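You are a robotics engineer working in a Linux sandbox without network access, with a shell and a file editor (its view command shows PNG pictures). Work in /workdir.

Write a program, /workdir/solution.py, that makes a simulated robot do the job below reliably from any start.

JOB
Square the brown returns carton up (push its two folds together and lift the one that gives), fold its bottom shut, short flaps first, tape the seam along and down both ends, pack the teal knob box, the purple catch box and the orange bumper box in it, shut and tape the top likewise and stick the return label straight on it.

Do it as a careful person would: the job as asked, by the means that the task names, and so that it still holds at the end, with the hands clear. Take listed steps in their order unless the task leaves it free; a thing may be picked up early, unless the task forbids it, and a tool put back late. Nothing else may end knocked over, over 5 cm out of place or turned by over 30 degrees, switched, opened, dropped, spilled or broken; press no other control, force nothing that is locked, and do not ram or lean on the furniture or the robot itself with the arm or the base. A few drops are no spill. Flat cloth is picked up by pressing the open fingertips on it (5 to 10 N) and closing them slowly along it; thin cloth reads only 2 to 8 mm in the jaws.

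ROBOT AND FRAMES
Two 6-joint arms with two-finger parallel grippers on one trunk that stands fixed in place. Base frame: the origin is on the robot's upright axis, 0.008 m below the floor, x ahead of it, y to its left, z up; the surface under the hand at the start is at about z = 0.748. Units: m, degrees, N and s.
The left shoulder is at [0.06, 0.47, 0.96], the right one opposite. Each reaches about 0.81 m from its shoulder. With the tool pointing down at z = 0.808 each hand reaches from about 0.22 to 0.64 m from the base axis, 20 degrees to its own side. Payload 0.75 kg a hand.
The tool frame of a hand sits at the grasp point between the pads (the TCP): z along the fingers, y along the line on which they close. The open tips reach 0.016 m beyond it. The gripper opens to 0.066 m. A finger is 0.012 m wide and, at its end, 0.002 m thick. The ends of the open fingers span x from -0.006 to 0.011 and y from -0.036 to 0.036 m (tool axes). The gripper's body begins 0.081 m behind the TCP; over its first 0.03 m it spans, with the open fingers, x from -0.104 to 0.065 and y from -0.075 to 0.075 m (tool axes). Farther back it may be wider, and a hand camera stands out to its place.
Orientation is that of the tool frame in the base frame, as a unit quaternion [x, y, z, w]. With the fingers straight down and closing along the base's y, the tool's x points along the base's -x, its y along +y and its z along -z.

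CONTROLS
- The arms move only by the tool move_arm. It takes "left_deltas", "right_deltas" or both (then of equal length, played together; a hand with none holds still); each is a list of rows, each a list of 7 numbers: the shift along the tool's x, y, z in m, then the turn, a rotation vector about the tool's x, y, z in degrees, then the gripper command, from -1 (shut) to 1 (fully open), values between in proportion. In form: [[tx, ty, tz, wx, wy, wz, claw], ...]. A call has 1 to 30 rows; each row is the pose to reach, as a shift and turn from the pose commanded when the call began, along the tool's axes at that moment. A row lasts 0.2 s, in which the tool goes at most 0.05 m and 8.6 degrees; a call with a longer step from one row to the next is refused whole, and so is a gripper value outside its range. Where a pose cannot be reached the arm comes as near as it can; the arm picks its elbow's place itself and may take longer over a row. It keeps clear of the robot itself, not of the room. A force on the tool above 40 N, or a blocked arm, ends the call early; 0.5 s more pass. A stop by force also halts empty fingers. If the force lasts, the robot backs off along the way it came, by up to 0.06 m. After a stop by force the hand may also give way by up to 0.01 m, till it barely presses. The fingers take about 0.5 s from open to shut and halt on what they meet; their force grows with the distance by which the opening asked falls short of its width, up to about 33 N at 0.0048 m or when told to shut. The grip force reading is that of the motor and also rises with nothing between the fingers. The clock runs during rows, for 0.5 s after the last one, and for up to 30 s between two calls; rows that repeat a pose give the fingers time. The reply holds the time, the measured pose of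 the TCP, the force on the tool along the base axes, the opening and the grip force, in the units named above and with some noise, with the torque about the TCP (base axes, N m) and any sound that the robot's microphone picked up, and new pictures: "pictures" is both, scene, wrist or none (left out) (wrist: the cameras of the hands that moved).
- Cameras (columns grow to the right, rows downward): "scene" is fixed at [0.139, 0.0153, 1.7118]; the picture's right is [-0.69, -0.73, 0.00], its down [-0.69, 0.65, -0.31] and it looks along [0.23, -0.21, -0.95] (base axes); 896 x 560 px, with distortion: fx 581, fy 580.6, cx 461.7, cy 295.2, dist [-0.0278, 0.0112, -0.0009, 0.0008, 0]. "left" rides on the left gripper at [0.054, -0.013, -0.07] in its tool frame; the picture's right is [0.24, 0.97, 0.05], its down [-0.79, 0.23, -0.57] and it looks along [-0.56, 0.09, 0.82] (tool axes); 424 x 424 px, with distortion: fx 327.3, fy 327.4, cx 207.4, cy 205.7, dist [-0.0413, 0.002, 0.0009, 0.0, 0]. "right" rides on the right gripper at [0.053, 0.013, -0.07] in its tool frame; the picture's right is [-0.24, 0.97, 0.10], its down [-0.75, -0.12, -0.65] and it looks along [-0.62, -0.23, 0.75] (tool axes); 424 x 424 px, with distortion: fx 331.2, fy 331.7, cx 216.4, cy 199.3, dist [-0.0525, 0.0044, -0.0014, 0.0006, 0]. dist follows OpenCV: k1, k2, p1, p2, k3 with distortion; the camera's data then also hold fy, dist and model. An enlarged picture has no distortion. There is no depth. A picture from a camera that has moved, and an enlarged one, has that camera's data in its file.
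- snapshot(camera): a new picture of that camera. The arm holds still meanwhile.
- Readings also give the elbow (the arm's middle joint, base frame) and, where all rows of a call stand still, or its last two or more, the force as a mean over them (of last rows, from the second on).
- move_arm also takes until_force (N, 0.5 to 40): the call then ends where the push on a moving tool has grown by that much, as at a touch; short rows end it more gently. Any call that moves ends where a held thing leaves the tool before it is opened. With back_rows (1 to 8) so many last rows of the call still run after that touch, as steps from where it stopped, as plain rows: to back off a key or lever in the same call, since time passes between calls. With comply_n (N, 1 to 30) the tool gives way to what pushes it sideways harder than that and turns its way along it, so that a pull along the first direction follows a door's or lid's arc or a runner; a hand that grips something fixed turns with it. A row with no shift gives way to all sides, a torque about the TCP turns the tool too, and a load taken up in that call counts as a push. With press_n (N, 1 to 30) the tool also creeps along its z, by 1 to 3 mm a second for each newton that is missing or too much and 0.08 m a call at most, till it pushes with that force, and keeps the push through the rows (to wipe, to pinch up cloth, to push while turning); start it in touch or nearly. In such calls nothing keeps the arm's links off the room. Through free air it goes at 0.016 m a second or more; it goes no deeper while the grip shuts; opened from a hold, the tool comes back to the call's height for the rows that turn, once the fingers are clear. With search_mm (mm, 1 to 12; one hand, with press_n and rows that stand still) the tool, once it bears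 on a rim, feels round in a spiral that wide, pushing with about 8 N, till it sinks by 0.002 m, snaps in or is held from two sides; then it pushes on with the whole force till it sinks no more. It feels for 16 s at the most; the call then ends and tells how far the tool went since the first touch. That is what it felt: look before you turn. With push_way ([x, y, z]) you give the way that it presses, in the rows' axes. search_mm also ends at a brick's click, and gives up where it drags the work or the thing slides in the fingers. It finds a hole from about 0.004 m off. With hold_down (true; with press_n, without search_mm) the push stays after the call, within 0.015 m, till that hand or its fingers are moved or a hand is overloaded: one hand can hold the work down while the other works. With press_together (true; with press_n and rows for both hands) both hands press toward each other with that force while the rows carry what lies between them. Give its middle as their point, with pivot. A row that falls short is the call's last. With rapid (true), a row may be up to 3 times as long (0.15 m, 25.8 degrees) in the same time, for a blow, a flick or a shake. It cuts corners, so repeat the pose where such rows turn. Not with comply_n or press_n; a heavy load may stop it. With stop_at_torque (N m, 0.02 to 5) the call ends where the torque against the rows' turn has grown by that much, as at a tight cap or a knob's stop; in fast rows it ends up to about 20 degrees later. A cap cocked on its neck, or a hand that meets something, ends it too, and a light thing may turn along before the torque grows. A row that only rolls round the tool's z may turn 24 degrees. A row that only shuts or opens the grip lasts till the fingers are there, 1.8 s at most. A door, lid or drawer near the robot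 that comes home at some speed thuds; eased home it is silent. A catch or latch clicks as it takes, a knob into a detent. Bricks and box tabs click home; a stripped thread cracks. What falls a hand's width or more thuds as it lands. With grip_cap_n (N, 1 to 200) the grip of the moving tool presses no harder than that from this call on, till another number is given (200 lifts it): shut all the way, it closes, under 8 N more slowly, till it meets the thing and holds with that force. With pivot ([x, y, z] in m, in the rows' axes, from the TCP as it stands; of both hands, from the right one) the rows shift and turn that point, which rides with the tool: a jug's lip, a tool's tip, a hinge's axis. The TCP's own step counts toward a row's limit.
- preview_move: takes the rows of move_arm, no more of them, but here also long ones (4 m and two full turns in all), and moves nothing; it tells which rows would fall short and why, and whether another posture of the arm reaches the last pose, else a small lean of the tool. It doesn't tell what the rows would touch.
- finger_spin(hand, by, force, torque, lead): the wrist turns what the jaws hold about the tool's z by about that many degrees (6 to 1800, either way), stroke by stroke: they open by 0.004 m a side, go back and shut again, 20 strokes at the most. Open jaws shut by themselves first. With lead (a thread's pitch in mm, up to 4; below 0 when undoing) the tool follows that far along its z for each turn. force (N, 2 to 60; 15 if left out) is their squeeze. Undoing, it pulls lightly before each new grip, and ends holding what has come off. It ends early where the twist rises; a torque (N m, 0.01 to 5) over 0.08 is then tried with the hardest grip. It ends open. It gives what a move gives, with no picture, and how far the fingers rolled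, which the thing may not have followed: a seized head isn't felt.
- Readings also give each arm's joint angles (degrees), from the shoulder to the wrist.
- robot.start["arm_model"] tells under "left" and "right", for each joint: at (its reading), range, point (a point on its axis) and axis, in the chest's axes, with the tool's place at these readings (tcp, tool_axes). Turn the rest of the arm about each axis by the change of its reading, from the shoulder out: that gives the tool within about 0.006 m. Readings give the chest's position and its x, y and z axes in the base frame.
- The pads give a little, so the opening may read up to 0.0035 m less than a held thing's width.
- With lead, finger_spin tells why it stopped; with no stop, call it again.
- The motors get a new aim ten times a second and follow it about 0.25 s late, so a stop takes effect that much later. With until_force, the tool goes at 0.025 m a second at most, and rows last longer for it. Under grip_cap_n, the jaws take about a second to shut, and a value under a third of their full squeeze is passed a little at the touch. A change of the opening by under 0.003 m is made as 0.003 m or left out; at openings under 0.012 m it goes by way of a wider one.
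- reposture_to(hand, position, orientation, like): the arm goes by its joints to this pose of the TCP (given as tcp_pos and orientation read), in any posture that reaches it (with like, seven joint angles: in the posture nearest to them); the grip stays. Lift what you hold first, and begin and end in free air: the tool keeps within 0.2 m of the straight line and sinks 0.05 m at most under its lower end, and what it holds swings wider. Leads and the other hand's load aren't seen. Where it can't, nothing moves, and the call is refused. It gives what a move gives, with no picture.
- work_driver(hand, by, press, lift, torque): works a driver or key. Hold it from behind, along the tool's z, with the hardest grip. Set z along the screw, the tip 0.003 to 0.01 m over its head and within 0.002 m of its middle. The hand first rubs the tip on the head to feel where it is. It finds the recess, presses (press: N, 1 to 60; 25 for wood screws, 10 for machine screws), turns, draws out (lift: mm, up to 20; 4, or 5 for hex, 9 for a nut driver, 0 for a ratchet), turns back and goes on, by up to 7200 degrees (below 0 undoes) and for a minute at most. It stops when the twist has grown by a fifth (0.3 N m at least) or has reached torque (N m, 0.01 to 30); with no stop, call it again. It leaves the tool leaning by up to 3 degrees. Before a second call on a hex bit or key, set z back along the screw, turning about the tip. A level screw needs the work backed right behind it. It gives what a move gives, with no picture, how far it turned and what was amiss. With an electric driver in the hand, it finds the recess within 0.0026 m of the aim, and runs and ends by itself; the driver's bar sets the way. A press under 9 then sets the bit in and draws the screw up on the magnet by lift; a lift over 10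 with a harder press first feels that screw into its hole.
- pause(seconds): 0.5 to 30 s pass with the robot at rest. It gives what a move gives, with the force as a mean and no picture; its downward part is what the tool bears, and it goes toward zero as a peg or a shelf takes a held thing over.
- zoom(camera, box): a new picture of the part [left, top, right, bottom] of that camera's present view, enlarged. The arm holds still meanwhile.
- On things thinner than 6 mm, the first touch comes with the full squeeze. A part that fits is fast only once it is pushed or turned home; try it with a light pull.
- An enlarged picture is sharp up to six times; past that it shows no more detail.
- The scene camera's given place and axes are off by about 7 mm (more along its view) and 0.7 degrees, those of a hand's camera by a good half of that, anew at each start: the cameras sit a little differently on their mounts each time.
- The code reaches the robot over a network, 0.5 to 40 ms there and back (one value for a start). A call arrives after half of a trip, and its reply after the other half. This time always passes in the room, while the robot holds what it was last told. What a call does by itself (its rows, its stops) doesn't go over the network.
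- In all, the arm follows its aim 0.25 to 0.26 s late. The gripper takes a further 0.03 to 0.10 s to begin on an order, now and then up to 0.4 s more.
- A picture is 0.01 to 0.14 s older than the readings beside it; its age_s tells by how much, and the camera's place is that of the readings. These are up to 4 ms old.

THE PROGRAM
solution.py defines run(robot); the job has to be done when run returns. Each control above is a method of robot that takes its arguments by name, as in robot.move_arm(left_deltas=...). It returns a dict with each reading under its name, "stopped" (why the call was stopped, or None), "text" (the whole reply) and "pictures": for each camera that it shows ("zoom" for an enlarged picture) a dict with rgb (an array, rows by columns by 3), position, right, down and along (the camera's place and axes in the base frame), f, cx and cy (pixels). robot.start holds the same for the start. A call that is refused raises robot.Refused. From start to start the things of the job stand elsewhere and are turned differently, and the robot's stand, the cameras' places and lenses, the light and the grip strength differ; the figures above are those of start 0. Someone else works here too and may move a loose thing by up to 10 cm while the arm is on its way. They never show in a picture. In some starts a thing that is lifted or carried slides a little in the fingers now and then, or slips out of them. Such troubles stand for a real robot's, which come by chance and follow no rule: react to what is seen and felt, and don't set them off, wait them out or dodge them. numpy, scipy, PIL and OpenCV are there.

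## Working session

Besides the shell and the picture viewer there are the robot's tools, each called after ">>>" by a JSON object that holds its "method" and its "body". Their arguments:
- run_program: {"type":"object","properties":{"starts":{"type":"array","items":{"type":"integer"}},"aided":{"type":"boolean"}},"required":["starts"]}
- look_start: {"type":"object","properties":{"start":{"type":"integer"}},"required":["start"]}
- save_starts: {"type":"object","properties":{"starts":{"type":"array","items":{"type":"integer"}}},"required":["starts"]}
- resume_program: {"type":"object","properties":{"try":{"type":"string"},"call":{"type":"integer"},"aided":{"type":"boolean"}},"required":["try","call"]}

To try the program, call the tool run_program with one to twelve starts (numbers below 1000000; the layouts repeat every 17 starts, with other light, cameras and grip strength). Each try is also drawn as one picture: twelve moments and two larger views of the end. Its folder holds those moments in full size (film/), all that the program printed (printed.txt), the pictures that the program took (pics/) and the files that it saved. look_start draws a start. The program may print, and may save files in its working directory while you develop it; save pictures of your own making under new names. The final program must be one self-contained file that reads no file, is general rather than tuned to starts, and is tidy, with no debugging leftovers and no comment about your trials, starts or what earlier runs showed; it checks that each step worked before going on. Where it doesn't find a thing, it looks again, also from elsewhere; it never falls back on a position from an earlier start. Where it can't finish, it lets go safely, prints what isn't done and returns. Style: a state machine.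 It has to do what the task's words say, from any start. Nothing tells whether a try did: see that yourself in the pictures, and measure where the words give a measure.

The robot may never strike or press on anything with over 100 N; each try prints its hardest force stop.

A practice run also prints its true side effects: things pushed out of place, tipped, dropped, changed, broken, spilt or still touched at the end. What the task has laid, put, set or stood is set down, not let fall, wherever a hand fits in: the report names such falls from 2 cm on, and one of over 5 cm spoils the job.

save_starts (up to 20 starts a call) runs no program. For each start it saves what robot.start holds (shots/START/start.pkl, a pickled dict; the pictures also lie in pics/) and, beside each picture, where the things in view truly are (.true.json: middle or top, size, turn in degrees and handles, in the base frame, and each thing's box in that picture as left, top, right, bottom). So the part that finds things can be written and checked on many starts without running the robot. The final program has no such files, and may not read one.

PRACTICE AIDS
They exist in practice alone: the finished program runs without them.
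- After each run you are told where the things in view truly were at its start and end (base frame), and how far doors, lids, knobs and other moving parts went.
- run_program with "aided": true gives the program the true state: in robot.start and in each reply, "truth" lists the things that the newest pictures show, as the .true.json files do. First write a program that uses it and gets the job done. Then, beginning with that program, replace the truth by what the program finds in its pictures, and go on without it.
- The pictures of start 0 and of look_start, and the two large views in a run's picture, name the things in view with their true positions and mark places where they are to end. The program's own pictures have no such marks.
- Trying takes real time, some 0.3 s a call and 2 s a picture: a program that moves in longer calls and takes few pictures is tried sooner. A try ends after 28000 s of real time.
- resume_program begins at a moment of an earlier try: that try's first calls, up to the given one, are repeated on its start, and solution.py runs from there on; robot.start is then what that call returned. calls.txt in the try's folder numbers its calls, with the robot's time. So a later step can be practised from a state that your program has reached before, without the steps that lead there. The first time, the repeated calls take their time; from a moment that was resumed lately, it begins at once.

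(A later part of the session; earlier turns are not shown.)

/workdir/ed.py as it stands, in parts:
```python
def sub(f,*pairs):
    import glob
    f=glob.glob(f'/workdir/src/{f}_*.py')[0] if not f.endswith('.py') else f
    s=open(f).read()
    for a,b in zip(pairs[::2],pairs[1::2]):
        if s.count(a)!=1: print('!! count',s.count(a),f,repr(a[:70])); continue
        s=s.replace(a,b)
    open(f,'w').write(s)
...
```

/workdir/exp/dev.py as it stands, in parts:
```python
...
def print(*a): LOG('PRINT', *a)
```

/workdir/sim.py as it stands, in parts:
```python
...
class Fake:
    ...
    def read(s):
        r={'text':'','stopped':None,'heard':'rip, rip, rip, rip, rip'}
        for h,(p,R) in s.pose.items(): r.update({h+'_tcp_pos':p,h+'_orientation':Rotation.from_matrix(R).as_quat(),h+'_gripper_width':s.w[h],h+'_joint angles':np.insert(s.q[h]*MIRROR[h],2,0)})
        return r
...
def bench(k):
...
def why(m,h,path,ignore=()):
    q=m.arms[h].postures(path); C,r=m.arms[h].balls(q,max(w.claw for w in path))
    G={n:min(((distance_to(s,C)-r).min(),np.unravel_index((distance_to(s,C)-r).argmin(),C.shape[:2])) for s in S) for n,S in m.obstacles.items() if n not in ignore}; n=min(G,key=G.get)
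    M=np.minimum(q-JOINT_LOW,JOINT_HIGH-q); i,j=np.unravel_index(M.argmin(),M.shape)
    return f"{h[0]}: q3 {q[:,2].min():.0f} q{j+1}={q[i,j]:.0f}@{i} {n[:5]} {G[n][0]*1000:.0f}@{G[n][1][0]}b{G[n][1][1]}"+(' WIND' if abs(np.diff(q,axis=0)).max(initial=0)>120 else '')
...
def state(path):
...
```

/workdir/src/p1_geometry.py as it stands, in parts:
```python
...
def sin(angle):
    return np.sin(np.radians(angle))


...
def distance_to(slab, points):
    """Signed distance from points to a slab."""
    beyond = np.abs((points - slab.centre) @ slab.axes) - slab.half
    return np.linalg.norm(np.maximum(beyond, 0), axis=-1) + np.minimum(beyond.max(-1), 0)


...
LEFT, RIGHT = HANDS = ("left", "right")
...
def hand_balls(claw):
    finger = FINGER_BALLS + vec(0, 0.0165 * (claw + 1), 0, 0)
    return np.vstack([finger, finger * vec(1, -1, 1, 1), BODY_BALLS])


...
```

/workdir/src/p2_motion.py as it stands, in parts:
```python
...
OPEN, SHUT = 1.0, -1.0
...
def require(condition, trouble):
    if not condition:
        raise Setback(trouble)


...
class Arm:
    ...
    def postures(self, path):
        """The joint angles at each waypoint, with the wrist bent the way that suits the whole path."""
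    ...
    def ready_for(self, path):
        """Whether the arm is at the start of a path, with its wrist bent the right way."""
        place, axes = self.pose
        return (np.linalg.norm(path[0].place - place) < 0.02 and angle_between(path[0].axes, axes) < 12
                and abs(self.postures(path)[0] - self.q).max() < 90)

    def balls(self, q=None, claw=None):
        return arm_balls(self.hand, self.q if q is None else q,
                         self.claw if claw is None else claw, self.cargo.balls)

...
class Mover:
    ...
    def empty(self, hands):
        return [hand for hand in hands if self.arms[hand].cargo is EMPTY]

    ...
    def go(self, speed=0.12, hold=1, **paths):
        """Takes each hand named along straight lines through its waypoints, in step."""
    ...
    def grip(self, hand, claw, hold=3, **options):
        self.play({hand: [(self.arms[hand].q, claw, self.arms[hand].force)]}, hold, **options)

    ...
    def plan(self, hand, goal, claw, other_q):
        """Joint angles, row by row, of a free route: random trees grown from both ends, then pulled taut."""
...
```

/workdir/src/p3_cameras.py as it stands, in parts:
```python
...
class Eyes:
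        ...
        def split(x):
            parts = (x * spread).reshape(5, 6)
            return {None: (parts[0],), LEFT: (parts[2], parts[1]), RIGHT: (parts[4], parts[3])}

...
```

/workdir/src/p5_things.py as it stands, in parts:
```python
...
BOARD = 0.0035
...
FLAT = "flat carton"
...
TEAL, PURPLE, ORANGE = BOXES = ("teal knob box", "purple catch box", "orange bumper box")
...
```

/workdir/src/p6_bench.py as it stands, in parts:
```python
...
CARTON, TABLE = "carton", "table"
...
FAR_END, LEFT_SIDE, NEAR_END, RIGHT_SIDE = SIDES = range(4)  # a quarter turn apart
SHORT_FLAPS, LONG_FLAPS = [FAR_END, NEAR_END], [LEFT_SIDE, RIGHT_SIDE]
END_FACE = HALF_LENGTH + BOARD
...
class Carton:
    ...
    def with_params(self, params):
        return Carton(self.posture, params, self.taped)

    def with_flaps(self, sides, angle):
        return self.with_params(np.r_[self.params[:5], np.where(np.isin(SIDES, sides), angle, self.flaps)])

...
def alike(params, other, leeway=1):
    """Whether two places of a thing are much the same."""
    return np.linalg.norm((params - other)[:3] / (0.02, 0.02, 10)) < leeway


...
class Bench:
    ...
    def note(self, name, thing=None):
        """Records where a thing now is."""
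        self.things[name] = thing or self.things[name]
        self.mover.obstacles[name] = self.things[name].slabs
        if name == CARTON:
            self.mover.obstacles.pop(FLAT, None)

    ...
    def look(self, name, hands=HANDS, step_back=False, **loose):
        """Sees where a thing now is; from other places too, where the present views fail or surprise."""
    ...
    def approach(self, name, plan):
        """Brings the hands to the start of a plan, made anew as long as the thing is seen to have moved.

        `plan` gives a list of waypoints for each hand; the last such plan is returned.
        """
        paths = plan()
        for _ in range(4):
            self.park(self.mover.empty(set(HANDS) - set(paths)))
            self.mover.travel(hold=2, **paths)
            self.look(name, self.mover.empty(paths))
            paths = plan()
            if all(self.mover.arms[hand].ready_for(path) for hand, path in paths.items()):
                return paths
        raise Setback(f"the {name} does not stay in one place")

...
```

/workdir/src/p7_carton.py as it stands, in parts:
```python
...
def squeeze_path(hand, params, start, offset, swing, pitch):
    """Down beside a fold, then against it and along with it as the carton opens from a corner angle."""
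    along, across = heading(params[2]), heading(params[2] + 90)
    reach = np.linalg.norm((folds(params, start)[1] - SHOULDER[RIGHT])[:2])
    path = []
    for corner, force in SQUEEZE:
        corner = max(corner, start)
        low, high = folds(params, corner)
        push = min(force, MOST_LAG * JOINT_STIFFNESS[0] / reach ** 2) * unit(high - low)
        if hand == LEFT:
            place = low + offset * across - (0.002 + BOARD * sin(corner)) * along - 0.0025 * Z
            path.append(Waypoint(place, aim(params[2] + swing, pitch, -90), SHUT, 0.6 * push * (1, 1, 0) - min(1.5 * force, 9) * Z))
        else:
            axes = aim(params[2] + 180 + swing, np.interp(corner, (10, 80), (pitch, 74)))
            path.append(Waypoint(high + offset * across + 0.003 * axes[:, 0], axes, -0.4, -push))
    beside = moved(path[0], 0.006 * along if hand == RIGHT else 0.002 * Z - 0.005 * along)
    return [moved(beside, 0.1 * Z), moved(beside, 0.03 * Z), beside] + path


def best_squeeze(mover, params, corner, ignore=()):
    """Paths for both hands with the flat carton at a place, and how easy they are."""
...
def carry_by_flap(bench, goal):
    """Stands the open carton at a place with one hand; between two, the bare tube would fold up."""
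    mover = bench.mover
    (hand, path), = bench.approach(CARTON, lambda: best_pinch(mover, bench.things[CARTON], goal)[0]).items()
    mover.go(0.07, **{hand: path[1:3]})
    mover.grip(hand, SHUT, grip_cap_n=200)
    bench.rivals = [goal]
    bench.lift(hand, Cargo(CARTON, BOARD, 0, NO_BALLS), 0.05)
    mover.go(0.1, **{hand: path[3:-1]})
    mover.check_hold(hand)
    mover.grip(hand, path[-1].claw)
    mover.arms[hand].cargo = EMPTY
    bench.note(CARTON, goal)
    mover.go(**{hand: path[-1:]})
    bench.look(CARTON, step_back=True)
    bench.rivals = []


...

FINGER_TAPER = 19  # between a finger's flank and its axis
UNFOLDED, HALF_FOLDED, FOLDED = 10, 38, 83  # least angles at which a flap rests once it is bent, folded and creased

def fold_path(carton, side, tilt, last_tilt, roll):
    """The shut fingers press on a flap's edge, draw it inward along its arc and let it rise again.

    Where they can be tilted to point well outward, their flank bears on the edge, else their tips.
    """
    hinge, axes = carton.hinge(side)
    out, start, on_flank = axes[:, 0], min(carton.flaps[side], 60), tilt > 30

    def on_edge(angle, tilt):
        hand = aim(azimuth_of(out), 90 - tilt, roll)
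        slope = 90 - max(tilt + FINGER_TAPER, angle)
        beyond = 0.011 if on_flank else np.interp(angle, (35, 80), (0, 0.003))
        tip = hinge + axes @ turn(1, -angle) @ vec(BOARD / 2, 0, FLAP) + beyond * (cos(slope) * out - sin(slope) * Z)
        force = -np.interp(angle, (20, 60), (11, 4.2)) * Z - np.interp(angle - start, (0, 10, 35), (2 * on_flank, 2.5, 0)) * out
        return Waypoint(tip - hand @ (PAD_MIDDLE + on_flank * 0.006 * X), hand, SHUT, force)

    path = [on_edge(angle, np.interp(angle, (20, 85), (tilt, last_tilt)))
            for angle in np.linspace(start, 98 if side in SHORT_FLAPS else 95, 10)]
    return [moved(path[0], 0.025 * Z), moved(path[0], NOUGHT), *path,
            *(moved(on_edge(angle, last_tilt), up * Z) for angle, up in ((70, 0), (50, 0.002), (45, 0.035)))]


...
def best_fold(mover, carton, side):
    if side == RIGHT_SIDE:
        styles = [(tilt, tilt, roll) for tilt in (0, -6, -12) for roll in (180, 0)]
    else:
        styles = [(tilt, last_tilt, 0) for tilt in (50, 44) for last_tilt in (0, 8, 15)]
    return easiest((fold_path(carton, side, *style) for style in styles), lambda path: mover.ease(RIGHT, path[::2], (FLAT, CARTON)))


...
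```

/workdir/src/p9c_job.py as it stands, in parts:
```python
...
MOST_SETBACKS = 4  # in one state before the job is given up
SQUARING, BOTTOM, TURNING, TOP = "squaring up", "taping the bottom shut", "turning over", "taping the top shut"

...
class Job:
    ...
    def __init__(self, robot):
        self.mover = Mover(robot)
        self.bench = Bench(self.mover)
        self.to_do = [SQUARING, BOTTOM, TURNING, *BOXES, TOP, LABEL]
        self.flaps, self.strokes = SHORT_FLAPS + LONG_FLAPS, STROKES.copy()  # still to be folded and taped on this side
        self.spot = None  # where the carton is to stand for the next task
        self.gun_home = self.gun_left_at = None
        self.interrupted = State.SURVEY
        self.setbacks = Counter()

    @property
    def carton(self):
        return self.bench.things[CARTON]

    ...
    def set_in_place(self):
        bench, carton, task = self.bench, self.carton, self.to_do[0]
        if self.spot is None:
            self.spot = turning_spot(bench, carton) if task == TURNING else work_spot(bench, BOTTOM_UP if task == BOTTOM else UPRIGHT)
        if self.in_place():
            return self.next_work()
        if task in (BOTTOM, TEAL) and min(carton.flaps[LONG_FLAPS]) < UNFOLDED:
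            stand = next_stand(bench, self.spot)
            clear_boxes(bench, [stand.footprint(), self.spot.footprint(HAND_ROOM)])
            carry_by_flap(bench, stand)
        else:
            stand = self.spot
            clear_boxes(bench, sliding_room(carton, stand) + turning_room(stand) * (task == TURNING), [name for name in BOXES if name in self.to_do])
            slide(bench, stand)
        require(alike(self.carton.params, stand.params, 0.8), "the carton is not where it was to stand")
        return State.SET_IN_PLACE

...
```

```bash
cd /workdir && cut -c1-150 runs/084*/log.txt | tail -n +2| paste - - | sed 's/\[1,1,-1\]//; s/t90//; s/\t\[[0-9 ]*\]//' | cut -c1-200; python3 - <<'EOF'
import glob,cv2,numpy as np
Z=sorted(glob.glob('runs/084*/pics/*zoom.png')); R=sorted(glob.glob('runs/084*/pics/*right.png'))
ix=(-12,-8,-6,-4)
def crop(f):
    i=cv2.imread(f); h,w=i.shape[:2]; return cv2.resize(i[h//8:-h//8,w//8:-w//8],(340,340))
cv2.imwrite('v/a.jpg',np.vstack([np.hstack([crop(Z[i]) for i in ix]),np.hstack([cv2.resize(cv2.imread(R[i]),(340,340)) for i in ix])]))
EOF
```

```text
[113 253] T  [1,0,-3] | LW=89 [0.358, -0.229, 0.864] y-38.0  F (-0.781 0.624 -6) [3.2, 2.6, 9.3]
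[116 255] T  [0,2,-4] | LW=89 RB=3 [0.358, -0.229, 0.864] y-38.0  F (-1.563 1.248 -11) [2.0, 0.9, 15.2]
[119 256] T  [-1,3,-3] | BT=2 LW=89 RB=9 [0.359, -0.228, 0.864] y-38.0  F (-1.727 1.379 -11) [3.6, 2.7, 13.3]
[122 257] T  [-3,5,-5] | BT=2 LW=89 RB=16 [0.359, -0.228, 0.864] y-38.0  F (-1.891 1.510 -11) [6.5, 4.4, 12.4]
[125 258] T  [-4,6,-6] | LW=89 RB=24 [0.359, -0.228, 0.864] y-38.0  F (-1.469 1.173 -11) [5.4, 5.5, 10.3]
[128 259] T  [-6,6,-8] | LW=89 RB=30 [0.358, -0.229, 0.864] y-38.0  F (-1.047 0.836 -11) [1.1, 1.5, 7.5]
[131 260] T  [-2,2,-5] | LW=89 RB=30 [0.358, -0.23, 0.864] y-38.0  F (-0.625 0.499 -10) [2.2, 1.9, 0.6]
[134 262] T  [-1,0,-4] | LW=89 RB=33 [0.357, -0.23, 0.864] y-38.0  F (-0.203 0.162 -9) [0.0, 0.2, 0.5]
[137 263] T  [1,-1,-2] | LW=90 RB=37 [0.357, -0.23, 0.864] y-38.0  F (-0.101 0.081 -8) [1.7, 2.0, 1.1]
[140 264] T  [1,-3,-1] | LW=90 RB=41 [0.357, -0.23, 0.864] y-38.0  F (0 0 -7) [-0.2, -1.1, 0.7]
[143 265] T  [-1,-1,-3] | LW=89 RB=23 [0.324, -0.204, 0.864] y-39.0  F (0 0 -6) [-2.2, -3.2, -4.3]
[146 266] T  [0,-1,1] | LW=89 RB=22 [0.323, -0.202, 0.864] y-39.0  F (0 0 -5) [-5.9, -5.9, -3.2]
[149 267] T  [0,-2,-1] | LW=89 RB=25 [0.322, -0.202, 0.864] y-38.0  F (0 0 -5) [-4.6, -3.8, 1.2]
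[152 268] T  [1,-2,-5] | LW=89 RB=24 [0.319, -0.199, 0.864] y-38.0  F (0 0 -4) [-8.3, -8.3, -1.1]
```

View /workdir/v/a.jpg

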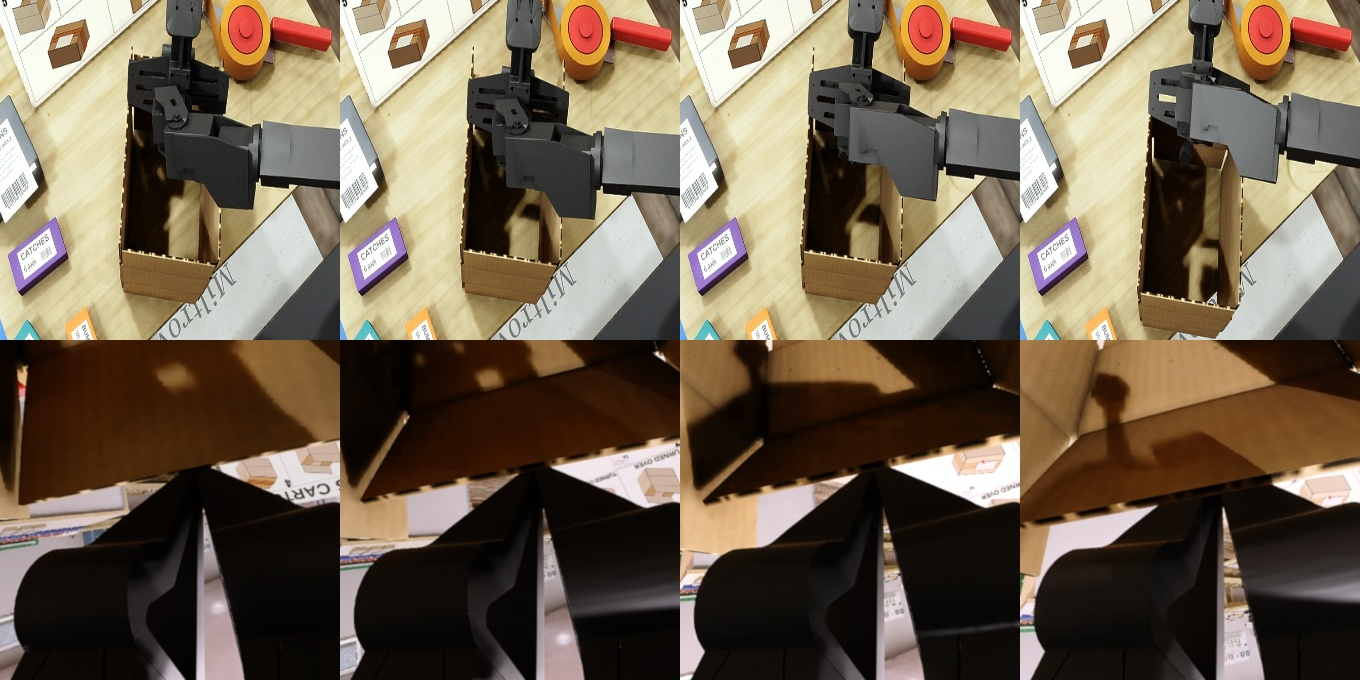

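```bash
cd /workdir && cat G; for a in "3 44 54" "5 44 116" "7 55 135" "15 84 153" "15 207 222"; do set -- $a; echo "-- $a"; awk -v a=$2 -v b=$3 '{n=substr($1,2)+0} n>=a&&n<=b' runs/082_start$1/log.txt | grep -v "PRINT\|!! {'stopped\|STATE" | sed 's/ t90//; s/^\[\([0-9]*\) [0-9]*\]/\1/; s/\.0\b//g' | cut -c1-140; done
```

```text
#!/bin/bash
# G start from to : log lines by call number (last run of that start, or NNN_startK)
R=$(ls -d runs/*_start$1 runs/$1 2>/dev/null | tail -1); awk -F'[][ ]' -v a=$2 -v b=$3 '$2>=a && $2<=b' $R/log.txt | grep -v "PRINT" | sed 's/==== STATE/==/; s/Setback//; s/; the commanded pose.*//; s/\([^0-9]\)0\./\1./g; s/, / /g' | cut -c1-${W:-190}
-- 3 44 54
48 find flat carton (0.310 -0.079 -79 0.740 1.000) 0.362 | [0.308, -0.079, 0.743] -78
50 T [-1,3,-2] [-1,0,0] | LW=2 [0.308, -0.079, 0.743] y-78 t0
52 T [-2,7,0] [-4,4,0] | LW=2 [0.308, -0.072, 0.743] y-78 t0
52   miss -0.000364
53 FAIL go<go<pop_open<open_up Setback('the move was stopped: stopped in row 3 (left hand): the force on the tool passed its limit at 40 N (
54 T | LW=2 [0.308, -0.073, 0.743] y-79 t0
-- 5 44 116
48 find flat carton (0.414 -0.241 -93 0.737 1.000) 0.295 | [0.414, -0.245, 0.737] -94
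50 T [-1,0,-2] [-1,0,-1] | LW=2 [0.414, -0.245, 0.737] y-94 t0
52 T [0,4,-3] [-2,2,-1] | LW=2 [0.417, -0.242, 0.737] y-96 t0
52   miss -0.00142
54 T [0,0,2] [-3,0,-2] | LW=2 [0.416, -0.242, 0.737] y-96 t0
56 T [0,0,-1] [0,-1,-1] | LW=2 [0.416, -0.242, 0.737] y-96 t0
58 T [1,4,-3] [-2,3,-2] | LW=2 [0.417, -0.241, 0.737] y-96 t0
58   miss -0.000818
60 T [0,0,0] [-3,0,-2] | LW=2 [0.417, -0.242, 0.737] y-96 t0
62 T [0,0,0] [1,-1,0] | LW=2 [0.417, -0.242, 0.737] y-96 t0
64 T [1,2,-2] [-1,2,-1] | LW=2 [0.416, -0.242, 0.737] y-95 t0
64   miss 0.00109
66 T [0,0,1] [-2,0,-2] | LW=2 [0.415, -0.243, 0.737] y-95 t0
68 T [0,0,-1] [2,0,1] | LW=2 [0.415, -0.243, 0.737] y-95 t0
70 T [1,3,-2] [-4,2,-1] | LW=2 [0.416, -0.242, 0.737] y-95 t0
70   miss -0.000535
72 T [4,3,-3] [-9,5,-1] | LW=2 [0.416, -0.24, 0.737] y-94 t0
74 T [-1,0,-3] [-6,22,-1] | LW=2 [0.416, -0.242, 0.737] y-92 t0
76 T [-3,0,-2] [-4,10,0] | LW=2 [0.416, -0.242, 0.737] y-92 t0
79 T [1,0,0] [-14,9,-14] | LW=2 [0.416, -0.242, 0.737] y-92 t0
80 t [1,0,0] [-9,5,-12]
82 T [1,0,0] [-8,1,-10] | LW=2 [0.416, -0.242, 0.737] y-92 t0
83 t [1,0,0] [-6,0,-8]
84 t [1,0,0] [-5,2,-6]
86 T [1,0,0] [-6,3,-5] | LW=2 [0.416, -0.242, 0.737] y-92 t0
93 carton (0.416 -0.237 -91 0.737 0.844 0 0 0 0) 0.339 | LW=2 [0.416, -0.242, 0.737] y-92 t0
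93 FAIL square Setback('the carton is not square')
94 T | LW=2 [0.416, -0.242, 0.737] y-92 t0
104 carton (0.416 -0.238 -92 0.737 1.412 0 0 0 0) 0.288 | LW=2 [0.416, -0.242, 0.737] y-92 t0
104 find flat carton (0.415 -0.238 -92 0.737 1.000) 0.314 | [0.416, -0.242, 0.737] -92
104 drag (0 0)
108 find flat carton (0.416 -0.240 -91 0.737 1.000) 0.295 | [0.416, -0.242, 0.737] -92
110 T [0,0,0] [0,0,0] | LW=2 [0.416, -0.242, 0.737] y-92 t0
112 T [0,2,-2] [-2,2,-2] | LW=2 [0.416, -0.241, 0.737] y-92 t0
112   miss -7.17e-05
114 T [3,3,-3] [-8,3,-1] | LW=2 [0.415, -0.24, 0.737] y-92 t0
116 T [3,4,-3] [-4,-5,0] | LW=2 RT=-3 [0.416, -0.235, 0.758] y-91 t11
116 FAIL pop_open<open_up Setback('the carton has not opened')
-- 7 55 135
59 find flat carton (0.408 -0.096 -75 0.738 1.000) 0.42 | [0.412, -0.095, 0.738] -75
63 find flat carton (0.409 -0.095 -75 0.738 1.000) 0.4 | [0.412, -0.095, 0.738] -75
65 T [0,-2,0] [-2,-1,-2] | LW=2 [0.412, -0.095, 0.738] y-75 t0
67 T [-1,3,-1] [-3,2,-2] | LW=2 [0.411, -0.094, 0.738] y-75 t0
67   miss -0.00171
69 T [0,-1,0] [-4,-1,-3] | LW=2 [0.411, -0.094, 0.738] y-75 t0
71 T [-1,2,0] [1,-1,-2] | LW=2 [0.411, -0.094, 0.738] y-75 t0
73 T [-1,6,-1] [-3,5,-3] | LW=2 [0.411, -0.091, 0.738] y-75 t0
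73   miss -0.00123
75 T [-1,0,0] [-3,0,-4] | LW=2 [0.411, -0.092, 0.738] y-75 t0
77 T [-1,2,-2] [-1,0,0] | LW=2 [0.411, -0.092, 0.738] y-75 t0
79 T [-1,5,-1] [-3,4,-1] | LW=2 [0.411, -0.091, 0.738] y-75 t0
79   miss 0.00122
81 T [1,1,0] [-3,-1,-3] | LW=2 [0.411, -0.092, 0.738] y-75 t0
83 T [-1,2,-3] [2,0,0] | LW=2 [0.411, -0.092, 0.738] y-75 t0
85 T [0,4,-1] [-2,4,-1] | LW=2 [0.411, -0.092, 0.738] y-75 t0
85   miss -0.0001
87 T [3,2,-1] [-6,1,-2] | LW=2 [0.414, -0.094, 0.738] y-76 t0
89 T [3,0,-1] [-3,3,3] | LW=32 [0.415, -0.095, 0.738] y-75 t0
91 T [2,1,-1] [2,-4,1] | LW=78 [0.414, -0.096, 0.74] y-75 t0
94 T [-3,3,-2] [2,-7,-2] | LW=79 [0.414, -0.097, 0.738] y-76 t0
95 t [-3,3,-2] [-3,9,-1]
97 T [-3,3,-2] [-3,8,-2] | LW=109 [0.414, -0.097, 0.738] y-76 t0
98 t [-3,3,-2] [-5,5,-4]
99 t [-3,3,-2] [-5,2,-4]
101 T [-3,3,-2] [-1,0,3] | LW=135 [0.413, -0.094, 0.738] y-76 t0
108 carton (0.404 -0.096 -78 0.738 93 0 0 0 0) 0.427 | LW=93 [0.409, -0.097, 0.738] y-78 t0
108 spot (0.420 -0.170 -40) 0.61
108 pinch -0.373
108 spot (0.420 -0.140 -50) 0.61
112 carton (0.405 -0.096 -78 0.738 93 0 0 0 0) 0.445 | LW=93 [0.409, -0.097, 0.738] y-78 t0
123 carton (0.430 -0.144 -42 0.738 86 0.584 -0.901 -0.608 0.329) 0.34 | FT=2 LW=86 [0.378, -0.199, 0.863] y-42
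123 FAIL set_in_place Setback('the carton is not where it was to stand')
124 T | FT=2 LW=86 [0.378, -0.199, 0.863] y-42
134 carton (0.430 -0.144 -42 0.738 86 0.801 -0.987 -1.077 0.135) 0.35 | FT=2 LW=86 [0.378, -0.199, 0.863] y-42
-- 15 84 153
84 carton (0.339 -0.221 -94 0.730 94 0 0 0 0) 0.333 | LW=93 [0.342, -0.214, 0.735] y-93 t0
84 spot (0.360 -0.170 -35) 0.61
84 pinch 0.409
84 spot (0.315 -0.110 -80) 0.409
84 shift purple catch box (-0.000 0.015 -90 0 0) 0.907 ['left']
88 find purple catch box (0.353 0.061 96 0.730 1.053) 0.717 | [0.351, 0.066, 0.751] 96
94 T [-2,4,-2] [-1,-1,-2] | LW=93 [0.342, -0.214, 0.735] y-93 t0
96 shift orange bumper box (0.015 -0.420 0 0 0) 1 ['right']
100 find orange bumper box (0.233 0.032 102 0.730 1.050) 0.689 | [0.232, 0.035, 0.749] 102
106 T [-1,1,-2] [-1,2,0] | LW=93 [0.342, -0.214, 0.735] y-93 t0
112 carton (0.340 -0.222 -95 0.730 94 0 0 0 0) 0.272 | LW=93 [0.342, -0.214, 0.735] y-93 t0
116 carton (0.340 -0.219 -94 0.730 93 0 0 0 0) 0.259 | LW=93 [0.342, -0.214, 0.735] y-93 t0
121 carton (0.340 -0.221 -94 0.730 94 0 0 0 0) 0.315 | LW=93 [0.342, -0.214, 0.735] y-93 t0
126 carton (0.340 -0.218 -94 0.730 92 0 0 0 0) 0.282 | LW=93 [0.342, -0.214, 0.735] y-93 t0
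126 FAIL approach<carry_by_flap<set_in_place Setback('the carton does not stay in one place')
127 T | LW=93 [0.342, -0.214, 0.735] y-93 t0
138 carton (0.341 -0.219 -93 0.730 93 0 0 0 0) 0.331 | LW=93 [0.342, -0.214, 0.735] y-93 t0
138 find flat carton (0.438 -0.278 -88 0.730 1.000) 0.108 | [0.342, -0.214, 0.735] -93
138 pinch 0.42
138 spot (0.360 -0.170 -35) 0.42
142 carton (0.340 -0.218 -94 0.730 93 0 0 0 0) 0.267 | LW=93 [0.342, -0.214, 0.735] y-93 t0
153 carton (0.357 -0.169 -35 0.730 90 -0.153 0.060 0.288 1.587) 0.298 | LW=90 [0.313, -0.226, 0.86] y-34
-- 15 207 222
207 carton (0.299 -0.117 -35 0.730 100 20 0.360 1.719 -4) 0.278 | FB=-6 LW=100 RB=21 [0.267, -0.183, 0.86] y-34
207 pinch 1
211 carton (0.297 -0.115 -35 0.730 99 21 0.158 3 -6) 0.237 | FB=-6 LW=100 RB=21 [0.267, -0.183, 0.86] y-34
221 carton (0.378 -0.180 -35 0.730 90 21 -0.818 -2 -1.749) 0.292 | FB=-3 LW=90 RB=21 [0.335, -0.237, 0.86] y-34
221 FAIL set_in_place Setback('the carton is not where it was to stand')
222 T | FB=-3 LW=90 RB=21 [0.335, -0.237, 0.86] y-34
```

```bash
cd /workdir && grep -m1 "FAIL" runs/082_start3/log.txt | cut -c100-420; awk -F, '{n=substr($1,2)+0} n==49||n==51||n==53||n==82||n==84' runs/082_start3/readings.txt | cut -c1-70; cat > /tmp/t.py <<'EOF'
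exec(open('/workdir/sim.py').read())
def LOG(*a): pass
import glob
for d in sorted(glob.glob('runs/08[0-2]_*')):
    n=[int(l[1:].split()[0]) for l in open(d+'/log.txt') if 'STATE OPEN_UP' in l][0]
    try: j=state(f'{d}/state_{n:03d}.pkl')
    except Exception as e: print(d,e); continue
    m=j.mover; P=j.bench.things[FLAT].params; p,e=best_squeeze(m,P,2)
    R=[json.loads(l) for l in open(d+'/readings.txt')]; f=max(np.linalg.norm(r[2]) for r in R if n<r[0]<n+16); g=max(np.linalg.norm(r[5]) for r in R if n<r[0]<n+16)
    print(d[5:],round(e,2),m.arms[LEFT].postures(p[LEFT])[4].round(),round(f),round(g),why(m,LEFT,p[LEFT][2::3],(FLAT,TABLE)))
EOF
python3 /tmp/t.py
```

```text
he force on the tool passed its limit at 40 N (the readings are from after the stop); th
[49, [0.291, 0.0548, 0.7599], [-6.0, 8.9, 8.9], 0.0, [0.3648, -0.3427,
[51, [0.2918, 0.0532, 0.7598], [-12.7, 25.1, 24.1], 0.0, [0.3605, -0.3
[53, [0.2921, 0.0516, 0.7616], [-0.8, -0.9, 0.9], 0.0, [0.3611, -0.333
[82, [0.2773, 0.0548, 0.76], [-4.4, 7.4, 8.7], 0.0, [0.3541, -0.3414, 
[84, [0.2786, 0.0506, 0.762], [1.8, -1.3, -0.5], 0.0, [0.3499, -0.3337Traceback (most recent call last):
  File "/tmp/t.py", line 9, in <module>
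    R=[json.loads(l) for l in open(d+'/readings.txt')]; f=max(np.linalg.norm(r[2]) for r in R if n<r[0]<n+16); g=max(np.linalg.norm(r[5]) for r in R if n<r[0]<n+16)
       ^^^^
NameError: name 'json' is not defined. Did you forget to import 'json'?
```

```bash
cd /workdir && sed -i 's/^import glob/import glob,json/' /tmp/t.py && python3 /tmp/t.py; W=110 ./F 081_start3 44 58; ./P 082_start3 3 440 50 52 54
```

```text
080_start0 0.62 [-60.  52.  68. -14.  33. -64.] 31 21 l: q3 69 q2=52@1 teal  9@3b11
080_start10 0.2 [-43.  60.  53. -27.  50. -28.] 25 18 l: q3 53 q2=60@1 teal  3@3b3
080_start13 0.15 [-45.  58.  59. -29.  48. -23.] 30 20 l: q3 59 q2=58@1 purpl 2@0b2
080_start14 0.61 [-50.  44.  87. -26.  25. -45.] 31 16 l: q3 87 q2=44@1 purpl 11@2b11
080_start7 0.74 [-58.  41.  97.  -1.  15. -88.] 29 23 l: q3 97 q2=41@1 teal  16@1b11
080_start8 0.58 [-43.  37. 105. -61.  23.   3.] 27 14 l: q3 105 q2=37@1 retur 15@1b17
081_start10 0.18 [-43.  60.  53. -27.  50. -28.] 24 22 l: q3 53 q2=60@1 teal  3@3b3
081_start13 -0.06 [-47.  55.  67. -25.  37. -40.] 31 18 l: q3 67 q2=55@1 orang -1@0b2
081_start15 -0.22 [-64.  54.  70. -10.  29. -72.] 20 8 l: q3 70 q2=54@1 teal  -3@3b3
081_start3 0.62 [-60.  34. 110. -43.  12. -32.] 38 27 l: q3 110 q2=34@1 teal  9@3b11
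081_start5 -0.16 [-55.  66.  48. -27.  34. -48.] 26 7 l: q3 48 q2=66@1 teal  -2@1b11
081_start7 0.74 [-58.  41.  97.  -1.  15. -88.] 33 16 l: q3 97 q2=40@1 teal  16@1b11
082_start10 0.6 [-42.  62.  55. -41.  44. -16.] 21 23 l: q3 55 q2=61@1 purpl 15@0b11
082_start13 0.73 [-46.  52.  74. -42.  38. -11.] 23 22 l: q3 75 q2=52@1 orang 11@1b3
082_start15 0.67 [-62.  56.  66. -11.  31. -69.] 20 10 l: q3 66 q2=56@1 retur 13@3b17
082_start3 0.62 [-60.  34. 110. -43.  12. -32.] 37 10 l: q3 110 q2=34@1 teal  9@3b11
082_start5 0.61 [-55.  61.  62. -49.  22. -26.] 24 6 l: q3 62 q2=61@1 purpl 15@0b11
082_start7 0.78 [-52.  42.  93. -29.  21. -43.] 21 6 l: q3 93 q2=42@1 teal  12@3b3
44 == OPEN_UP
48 find flat carton (.311 -.079 -78 .739 1.000) .384 | [.308 -.079 .743] -77
50 T [0,2,-1] [-1,0,1] | LW=2 [.308 -.079 .743] y-77 t0
52 T [0,6,0] [-2,4,0] | LW=2 [.308 -.073 .743] y-78 t0
52   miss -5.2e-05
54 T [1,3,0] [-6,2,0] | LW=2 [.308 -.074 .743] y-78 t0
56 T [2,1,0] [-2,2,1] | LW=31 [.309 -.076 .743] y-78 t0
58 T [2,0,0] [1,-7,-1] | LB=6 LW=78 [.317 -.076 .743] y-76 t0
58 == SQUARE
```

```bash
cd /workdir && cat > _e.py <<'EOF'
from ed import *
sub('p7','FINGER_TAPER = 19  # between a finger\'s flank and its axis\n','',
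'max(tilt + FINGER_TAPER, angle)','max(tilt, angle)',
'''        force = -np.interp(angle, (20, 60), (11, 4.2)) * Z - np.interp(angle - start, (0, 10, 35), (2 * on_flank, 2.5, 0)) * out
''','''        if on_flank:
            force = -np.interp(angle, (0, 20, 45), (11, 7, 4.5)) * (Z + np.interp(angle, (45, 70), (0.2, 0)) * out)
        else:
            force = -np.interp(angle, (20, 60), (11, 4.2)) * Z - np.interp(angle - start, (0, 10, 35), (0, 2.5, 0)) * out
''','np.interp(angle, (20, 85), (tilt, last_tilt))','np.interp(angle, (55, 95), (tilt, last_tilt))',
'for tilt in (50, 44) for last_tilt in (0, 8, 15)','for tilt in (53, 48) for last_tilt in (8, 15)',
'(0.002 + BOARD * sin(corner)) * along','(0.006 + BOARD * sin(corner)) * along','0.002 * Z - 0.005 * along','0.003 * Z - 0.001 * along',
'''    mover.grip(hand, SHUT, grip_cap_n=200)
    bench.rivals = [goal]
''','''    mover.grip(hand, SHUT, grip_cap_n=200)
    bench.rivals = [goal.with_params(np.r_[goal.params[:5], bench.things[CARTON].flaps])]
''','''    bench.note(CARTON, goal)
    mover.go(**{hand: path[-1:]})''','''    bench.note(CARTON, bench.rivals[0])
    mover.go(**{hand: path[-1:]})''')
sub('p6','[LEFT_SIDE, RIGHT_SIDE]','[RIGHT_SIDE, LEFT_SIDE]','''            self.look(name, self.mover.empty(paths))
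            paths = plan()
            if all(self.mover.arms[hand].ready_for(path) for hand, path in paths.items()):
                return paths
''','''            expected, last_paths = self.things[name].params, paths
            found = self.look(name, self.mover.empty(paths)).params
            paths = plan()
            if all(self.mover.arms[hand].ready_for(path) for hand, path in paths.items()):
                return paths
            if alike(found, expected, 0.15):
                return last_paths
''')
sub('p9c','''        require(alike(self.carton.params, stand.params, 0.8), "the carton is not where it was to stand")
''','','''        if task in (BOTTOM, TEAL) and min''','''        self.moves[task] += 1
        require(self.moves[task] <= MOST_MOVES, "the carton does not come to stand where it should")
        if task in (BOTTOM, TEAL) and min''','        self.setbacks = Counter()\n','        self.setbacks, self.moves = Counter(), Counter()\n',
'SQUARING, BOTTOM, TURNING, TOP =','MOST_MOVES = 7  # of the carton for one task\nSQUARING, BOTTOM, TURNING, TOP =')
EOF
./B DONE; cat > /tmp/t.py <<'EOF'
exec(open('/workdir/sim.py').read())
def LOG(*a): pass
j=state('runs/082_start13/state_106.pkl'); m=j.mover; c=j.carton
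print(hand_balls(SHUT)[[0,1,2,3,8,9,12,13,14,15,16,17]].round(3).tolist())
for side in SHORT_FLAPS+LONG_FLAPS:
    p,e=best_fold(m,c,side); q=m.arms[RIGHT].postures(p); C,r=m.arms[RIGHT].balls(q,SHUT)
    S=[s for i,s in enumerate(c.slabs) if i!=3*side+1]; D=np.array([distance_to(s,C)-r for s in S])
    print(side,round(e,2),[f"{D[:,i].min()*1000:.0f}b{D[:,i].min(0).argmin()}" for i in range(len(p))])
    c=c.with_flaps([side],92 if side in SHORT_FLAPS else 50)
EOF
python3 /tmp/t.py
```

```text
built
[[0.002, 0.002, -0.007, 0.007], [0.0, 0.007, -0.024, 0.012], [0.0, 0.012, -0.046, 0.018], [0.0, 0.012, -0.072, 0.026], [0.0, -0.053, -0.106, 0.026], [0.0, -0.02, -0.106, 0.026], [0.0, 0.0, -0.145, 0.038], [0.0, 0.0, -0.18, 0.038], [0.0, 0.0, -0.216, 0.038], [0.05, 0.0, -0.098, 0.022], [-0.05, 0.0, -0.145, 0.028], [-0.098, 0.0, -0.138, 0.035]]
0 1 ['61b2', '38b11', '38b11', '37b11', '33b11', '28b11', '20b11', '10b11', '14b11', '14b11', '10b11', '2b11', '29b11', '44b2', '59b1']
2 1 ['61b6', '38b11', '38b11', '37b11', '34b11', '28b11', '20b11', '11b11', '15b11', '15b11', '11b11', '3b11', '29b11', '45b6', '60b5']
3 1 ['100b0', '75b0', '75b0', '75b0', '74b4', '74b0', '69b0', '60b0', '50b0', '40b0', '33b0', '26b1', '44b0', '64b0', '91b1']
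1 0.72 ['48b15', '23b15', '23b15', '23b15', '25b15', '27b15', '24b7', '11b2', '7b2', '6b2', '7b2', '11b7', '27b2', '45b5', '64b0']
```

>>> {"method": "run_program", "body": {"starts": [13,3], "aided": true}}

```text
start 13: the program ran to its end; ended at 600 s after 347 calls; force stops 0; side effects: none; picture: runs/085_start13/film.png
truly, at the start (base frame, m): brown returns carton middle [0.429, -0.13, 0.74], turned -95.0 degrees; teal knob box middle [0.383, 0.149, 0.757], turned -165.0 degrees; brown returns carton inside top [0.385, -0.127, 0.816], turned -95.0 degrees; purple catch box middle [0.495, 0.078, 0.756], turned -95.0 degrees; orange bumper box middle [0.374, 0.044, 0.754], turned 146.0 degrees; return label middle [0.609, 0.075, 0.813], turned -86.0 degrees; brown returns carton back wall middle [0.417, -0.28, 0.749], turned to 178.0 degrees (shut 90.0, open 0.0); brown returns carton back bottom flap middle [0.328, -0.272, 0.749], turned to 0.0 degrees (shut 90.0, open 0.0); brown returns carton back top flap middle [0.505, -0.287, 0.749], turned to 0.0 degrees (shut 90.0, open 0.0); brown returns carton front bottom flap middle [0.341, -0.123, 0.74], turned to 0.0 degrees (shut 90.0, open 0.0); brown returns carton left wall middle [0.432, -0.096, 0.746], turned to 2.0 degrees (shut 90.0, open 0.0); brown returns carton left bottom flap middle [0.348, -0.088, 0.746], turned to 0.0 degrees (shut 90.0, open 0.0); brown returns carton front top flap middle [0.518, -0.138, 0.74], turned to 0.0 degrees (shut 90.0, open 0.0); brown returns carton left top flap middle [0.517, -0.103, 0.746], turned to 0.0 degrees (shut 90.0, open 0.0); door panel middle [0.387, 0.247, 0.753], turned 9.0 degrees; red tape gun middle [0.494, -0.486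, 0.767], turned 47.0 degrees
truly, at the end (base frame, m): brown returns carton middle [0.402, -0.27, 0.864], turned -37.0 degrees; teal knob box middle [0.383, 0.149, 0.757], turned -165.0 degrees; brown returns carton inside top [0.448, -0.209, 0.909], turned -37.0 degrees; purple catch box middle [0.495, 0.093, 0.756], turned -65.0 degrees; orange bumper box middle [0.36, 0.059, 0.754], turned 176.0 degrees; return label middle [0.609, 0.075, 0.813], turned -86.0 degrees; brown returns carton front bottom flap middle [0.402, -0.27, 0.953], turned to 0.3 degrees (shut 90.0, open 0.0); brown returns carton left bottom flap middle [0.376, -0.155, 0.944], turned to 28.9 degrees (shut 90.0, open 0.0); brown returns carton right bottom flap middle [0.511, -0.254, 0.909], turned to 93.2 degrees (shut 90.0, open 0.0); brown returns carton front top flap middle [0.402, -0.27, 0.775], turned to 0.2 degrees (shut 90.0, open 0.0); red tape gun middle [0.494, -0.486, 0.767], turned 47.0 degrees; brown returns carton right wall middle [0.54, -0.278, 0.864], turned to 87.4 degrees (shut 90.0, open 0.0); brown returns carton left wall middle [0.362, -0.143, 0.864], turned to 87.4 degrees (shut 90.0, open 0.0); door panel middle [0.387, 0.247, 0.753], turned 9.0 degrees; plain stile middle [0.508, 0.356, 0.747], turned 179.0 degrees; brown returns carton back bottom flap middle [0.5, -0.152, 0.953], turned to 0.9 degrees (shut 90.0, open 0.0)
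truly, parts that move: brown returns carton back wall turns from 90 (shut) to 0 (open) degrees: 178 at the start, 45 to 178 on the way, 92.6 at the end; brown returns carton back bottom flap turns from 90 (shut) to 0 (open) degrees: 0 at the start, -5.4 to 0.9 on the way, 0.9 at the end; brown returns carton back top flap turns from 90 (shut) to 0 (open) degrees: 0 at the start, -3.3 to 2.8 on the way, 1.4 at the end; brown returns carton front bottom flap turns from 90 (shut) to 0 (open) degrees: 0 at the start, -2.5 to 0.3 on the way, 0.3 at the end; brown returns carton left wall turns from 90 (shut) to 0 (open) degrees: 2 at the start, 2 to 135 on the way, 87.4 at the end; brown returns carton left bottom flap turns from 90 (shut) to 0 (open) degrees: 0 at the start, 0 to 55.8 on the way, 28.9 at the end; brown returns carton front top flap turns from 90 (shut) to 0 (open) degrees: 0 at the start, -1.3 to 1.4 on the way, 0.2 at the end; brown returns carton left top flap turns from 90 (shut) to 0 (open) degrees: 0 at the start, 0 to 1.3 on the way, 1.2 at the end

start 3: the program ran to its end; ended at 467 s after 258 calls; force stops 0; side effects: none; picture: runs/085_start3/film.png
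truly, at the start (base frame, m): brown returns carton middle [0.32, -0.1, 0.743], turned -77.0 degrees; teal knob box middle [0.303, 0.136, 0.759], turned 157.0 degrees; brown returns carton inside top [0.276, -0.11, 0.82], turned -77.0 degrees; purple catch box middle [0.405, 0.107, 0.758], turned 60.0 degrees; orange bumper box middle [0.362, 0.21, 0.756], turned 170.0 degrees; return label middle [0.514, 0.079, 0.816], turned -92.0 degrees; brown returns carton left wall middle [0.312, -0.066, 0.75], turned to 2.0 degrees (shut 90.0, open 0.0); brown returns carton back wall middle [0.353, -0.246, 0.752], turned to 178.0 degrees (shut 90.0, open 0.0); brown returns carton front bottom flap middle [0.233, -0.12, 0.743], turned to 0.0 degrees (shut 90.0, open 0.0); brown returns carton left bottom flap middle [0.229, -0.085, 0.75], turned to 0.0 degrees (shut 90.0, open 0.0); brown returns carton back bottom flap middle [0.267, -0.266, 0.752], turned to 0.0 degrees (shut 90.0, open 0.0); brown returns carton front top flap middle [0.406, -0.08, 0.743], turned to 0.0 degrees (shut 90.0, open 0.0); brown returns carton left top flap middle [0.395, -0.047, 0.75], turned to 0.0 degrees (shut 90.0, open 0.0); brown returns carton back top flap middle [0.44, -0.226, 0.752], turned to 0.0 degrees (shut 90.0, open 0.0); door panel middle [0.322, 0.286, 0.756], turned -5.0 degrees; door panel middle [0.457, 0.273, 0.756], turned -5.0 degrees
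truly, at the end (base frame, m): brown returns carton middle [0.352, -0.266, 0.868], turned -32.0 degrees; teal knob box middle [0.303, 0.136, 0.759], turned 157.0 degrees; brown returns carton inside top [0.392, -0.2, 0.912], turned -32.0 degrees; purple catch box middle [0.419, 0.153, 0.758], turned 0.0 degrees; orange bumper box middle [0.362, 0.21, 0.756], turned 170.0 degrees; return label middle [0.514, 0.079, 0.816], turned -92.0 degrees; door panel middle [0.322, 0.286, 0.756], turned -5.0 degrees; red tape gun middle [0.354, -0.466, 0.77], turned 46.0 degrees; locking bar middle [0.343, 0.648, 0.75], turned -88.0 degrees; plain stile middle [0.463, 0.353, 0.751], turned 174.0 degrees; brown returns carton front bottom flap middle [0.352, -0.266, 0.957], turned to 0.5 degrees (shut 90.0, open 0.0); door panel middle [0.457, 0.273, 0.756], turned -5.0 degrees; brown returns carton front top flap middle [0.352, -0.266, 0.779], turned to -0.0 degrees (shut 90.0, open 0.0)
truly, parts that move: brown returns carton left wall turns from 90 (shut) to 0 (open) degrees: 2 at the start, 2 to 135 on the way, 87.4 at the end; brown returns carton back wall turns from 90 (shut) to 0 (open) degrees: 178 at the start, 45 to 178 on the way, 92.6 at the end; brown returns carton front bottom flap turns from 90 (shut) to 0 (open) degrees: 0 at the start, -6.3 to 0.5 on the way, 0.5 at the end; brown returns carton left bottom flap turns from 90 (shut) to 0 (open) degrees: 0 at the start, 0 to 53.5 on the way, 27.5 at the end; brown returns carton back bottom flap turns from 90 (shut) to 0 (open) degrees: 0 at the start, -9.4 to 0.5 on the way, -1.4 at the end; brown returns carton front top flap turns from 90 (shut) to 0 (open) degrees: 0 at the start, -0.8 to 1.2 on the way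, -0 at the end; brown returns carton left top flap turns from 90 (shut) to 0 (open) degrees: 0 at the start, 0 to 0.6 on the way, 0.5 at the end; brown returns carton back top flap turns from 90 (shut) to 0 (open) degrees: 0 at the start, 0 to 2.4 on the way, 1.4 at the end
```

```bash
cd /workdir && ./S 2>&1 | cut -c1-900
```

```text
start13: MakRo28 OpeUp50 Squ83 SetIn100 SetIn115 SetIn129 FolSh129 SetIn145 CreSh145 SetIn159 FolSh159 [175 fold_flap: flap has sprung back] SetIn186 SetIn200 FolSh200 [216 "] SetIn227 SetIn241 FolSh241 [257 "] SetIn268 SetIn282 FolSh282 [298 "] SetIn309 SetIn323 FolSh323 [339 "] Wit346 Don347 600s
start3: MakRo28 OpeUp44 Squ58 SetIn75 SetIn90 FolSh90 [114 look: carton was not found] [125 find_carton: carton was not found] SetIn136 FolSh136 SetIn152 CreSh152 SetIn166 FolSh166 [182 fold_flap: flap has sprung back] SetIn193 FolSh193 [209 "] SetIn220 SetIn234 FolSh234 [250 "] Wit257 Don258 467s
```

```bash
cd /workdir && W=125 ./F 13 129 175; W=125 ./F 3 90 182
```

```text
129 carton (.408 -.171 -39 .737 89 .116 2 -.481 1.113) .326 | LW=89 [.358 -.229 .864] y-38
129 == SET_IN_PLACE
129 == FOLD_SHORT
133 carton (.407 -.171 -38 .737 89 .386 6 -.251 3) .265 | LW=89 [.358 -.229 .864] y-38
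135 T [-1,0,0] [1,2,1] | BT=2 LW=89 [.359 -.228 .864] y-38
137 T [-1,0,0] [-4,5,-2] | LW=89 RB=38 [.358 -.229 .864] y-38
139 T [-1,0,0] [1,-2,-3] | LW=89 RB=100 [.357 -.228 .864] y-38
141 T [-1,0,0] [-1,0,5] | LW=88 RB=51 [.355 -.226 .864] y-38
145 carton (.405 -.168 -39 .737 89 52 1.814 -.337 -.069) .314 | LW=88 RB=51 [.355 -.226 .864] y-38
145 == SET_IN_PLACE
145 == CREASE_SHORT
149 carton (.404 -.168 -38 .737 89 51 3 .529 -.396) .309 | LW=88 RB=51 [.355 -.226 .864] y-38
153 T [0,0,-2] [0,-1,0] | LW=88 RB=164 [.351 -.223 .864] y-38
159 carton (.412 -.170 -40 .737 88 95 1.453 -.653 -.035) .327 | LW=88 RB=93 [.36 -.227 .864] y-40
159 == SET_IN_PLACE
159 == FOLD_SHORT
163 carton (.413 -.170 -39 .737 87 95 4 -.384 -.613) .289 | LW=88 RB=93 [.36 -.227 .864] y-40
165 T [2,0,-1] [5,-2,2] | BT=2 LB=2 LW=88 RB=93 [.361 -.226 .864] y-40
167 T [2,0,-1] [1,1,4] | LB=30 LW=87 RB=93 [.361 -.227 .864] y-40
169 T [2,0,-1] [0,2,6] | LB=24 LW=87 RB=93 [.41 -.269 .864] y-39
171 T [2,0,-1] [1,-1,8] | LB=24 LW=87 RB=93 [.409 -.27 .864] y-38
175 carton (.460 -.213 -39 .737 87 95 1.667 25 .200) .339 | LB=24 LW=87 RB=93 [.409 -.27 .864] y-38
175 FAIL fold_flap<fold_short ('a flap has sprung back')

90 carton (.334 -.157 -34 .741 79 -.880 .704 .132 .099) .3 | LW=80 [.28 -.212 .868] y-33
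90 == SET_IN_PLACE
90 == FOLD_SHORT
94 carton (.334 -.155 -33 .741 79 -1.544 .817 3 -3) .292 | LW=80 [.28 -.212 .868] y-33
96 T [0,0,0] [0,4,1] | BT=2 LW=80 RB=2 [.282 -.21 .868] y-33
98 T [0,0,0] [1,1,0] | BB=-4 LW=80 RB=33 [.281 -.211 .868] y-33
100 T [0,0,0] [10,-10,5] | FB=-3 LW=99 RB=31 [.267 -.18 .868] y-34
102 T [0,0,0] [-1,-1,1] | LW=97 RB=26 [.269 -.178 .868] y-32
106 carton (.322 -.124 -32 .741 78 40 -4 4 .646) .16 | LW=97 RB=26 [.269 -.178 .868] y-32
110 carton (.309 -.114 -22 .741 85 32 9 -5 -3) .171 | LW=97 RB=26 [.269 -.178 .868] y-32
114 carton (.320 -.120 -33 .741 82 37 -1.610 7 .165) .162 | LW=97 RB=26 [.269 -.178 .868] y-32
114 FAIL look<fold_flap<fold_short ('the carton was not found')
115 T | LW=97 RB=26 [.269 -.178 .868] y-32
115 == RECOVER
125 carton (.320 -.121 -33 .741 81 32 -3 -14 -.023) .174 | LW=97 RB=26 [.269 -.178 .868] y-32
125 FAIL find_carton<recover ('the carton was not found')
126 T | LW=97 RB=26 [.269 -.178 .868] y-32
126 == RECOVER
136 carton (.303 -.110 -33 .741 97 27 -3 1.505 .197) .317 | LW=97 RB=26 [.269 -.178 .868] y-32
136 == SET_IN_PLACE
136 == FOLD_SHORT
140 carton (.302 -.109 -33 .741 96 25 -3 5 -.232) .305 | LW=97 RB=26 [.269 -.178 .868] y-32
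142 T [1,1,-1] [-5,4,-7] | BT=2 LW=96 RB=39 [.273 -.182 .871] y-31
144 T [1,1,-1] [0,-1,-3] | FB=-3 LW=95 RB=53 [.27 -.183 .868] y-30
146 T [1,1,-1] [2,-3,-1] | LW=92 RB=97 [.272 -.182 .868] y-29
148 T [1,1,-1] [-1,0,1] | LW=92 RB=49 [.272 -.181 .868] y-29
152 carton (.308 -.113 -29 .741 92 50 -2 1.810 -.281) .314 | LW=92 RB=49 [.272 -.181 .868] y-29
152 == SET_IN_PLACE
152 == CREASE_SHORT
156 carton (.307 -.112 -29 .741 91 48 -3 3 -.609) .222 | LW=92 RB=49 [.272 -.181 .868] y-29
160 T [0,0,0] [0,0,0] | LW=93 RB=162 [.272 -.18 .868] y-29
166 carton (.315 -.114 -29 .741 91 97 -2 .303 -.874) .273 | LW=90 RB=94 [.276 -.18 .868] y-29
166 == SET_IN_PLACE
166 == FOLD_SHORT
170 carton (.313 -.114 -29 .741 89 95 1.848 1.763 .196) .289 | LW=90 RB=94 [.276 -.18 .868] y-29
172 T [1,0,0] [6,1,2] | BT=2 LB=4 LW=90 RB=93 [.276 -.179 .868] y-29
174 T [1,0,0] [3,2,4] | LB=30 LW=89 RB=93 [.277 -.181 .868] y-29
176 T [1,0,0] [0,2,6] | LB=24 LW=87 RB=93 [.328 -.21 .868] y-28
178 T [1,0,0] [0,0,7] | LB=24 LW=87 RB=93 [.327 -.211 .868] y-28
182 carton (.368 -.146 -28 .741 87 97 -2 24 -.493) .302 | LB=24 LW=87 RB=93 [.327 -.211 .868] y-28
182 FAIL fold_flap<fold_short ('a flap has sprung back')
```

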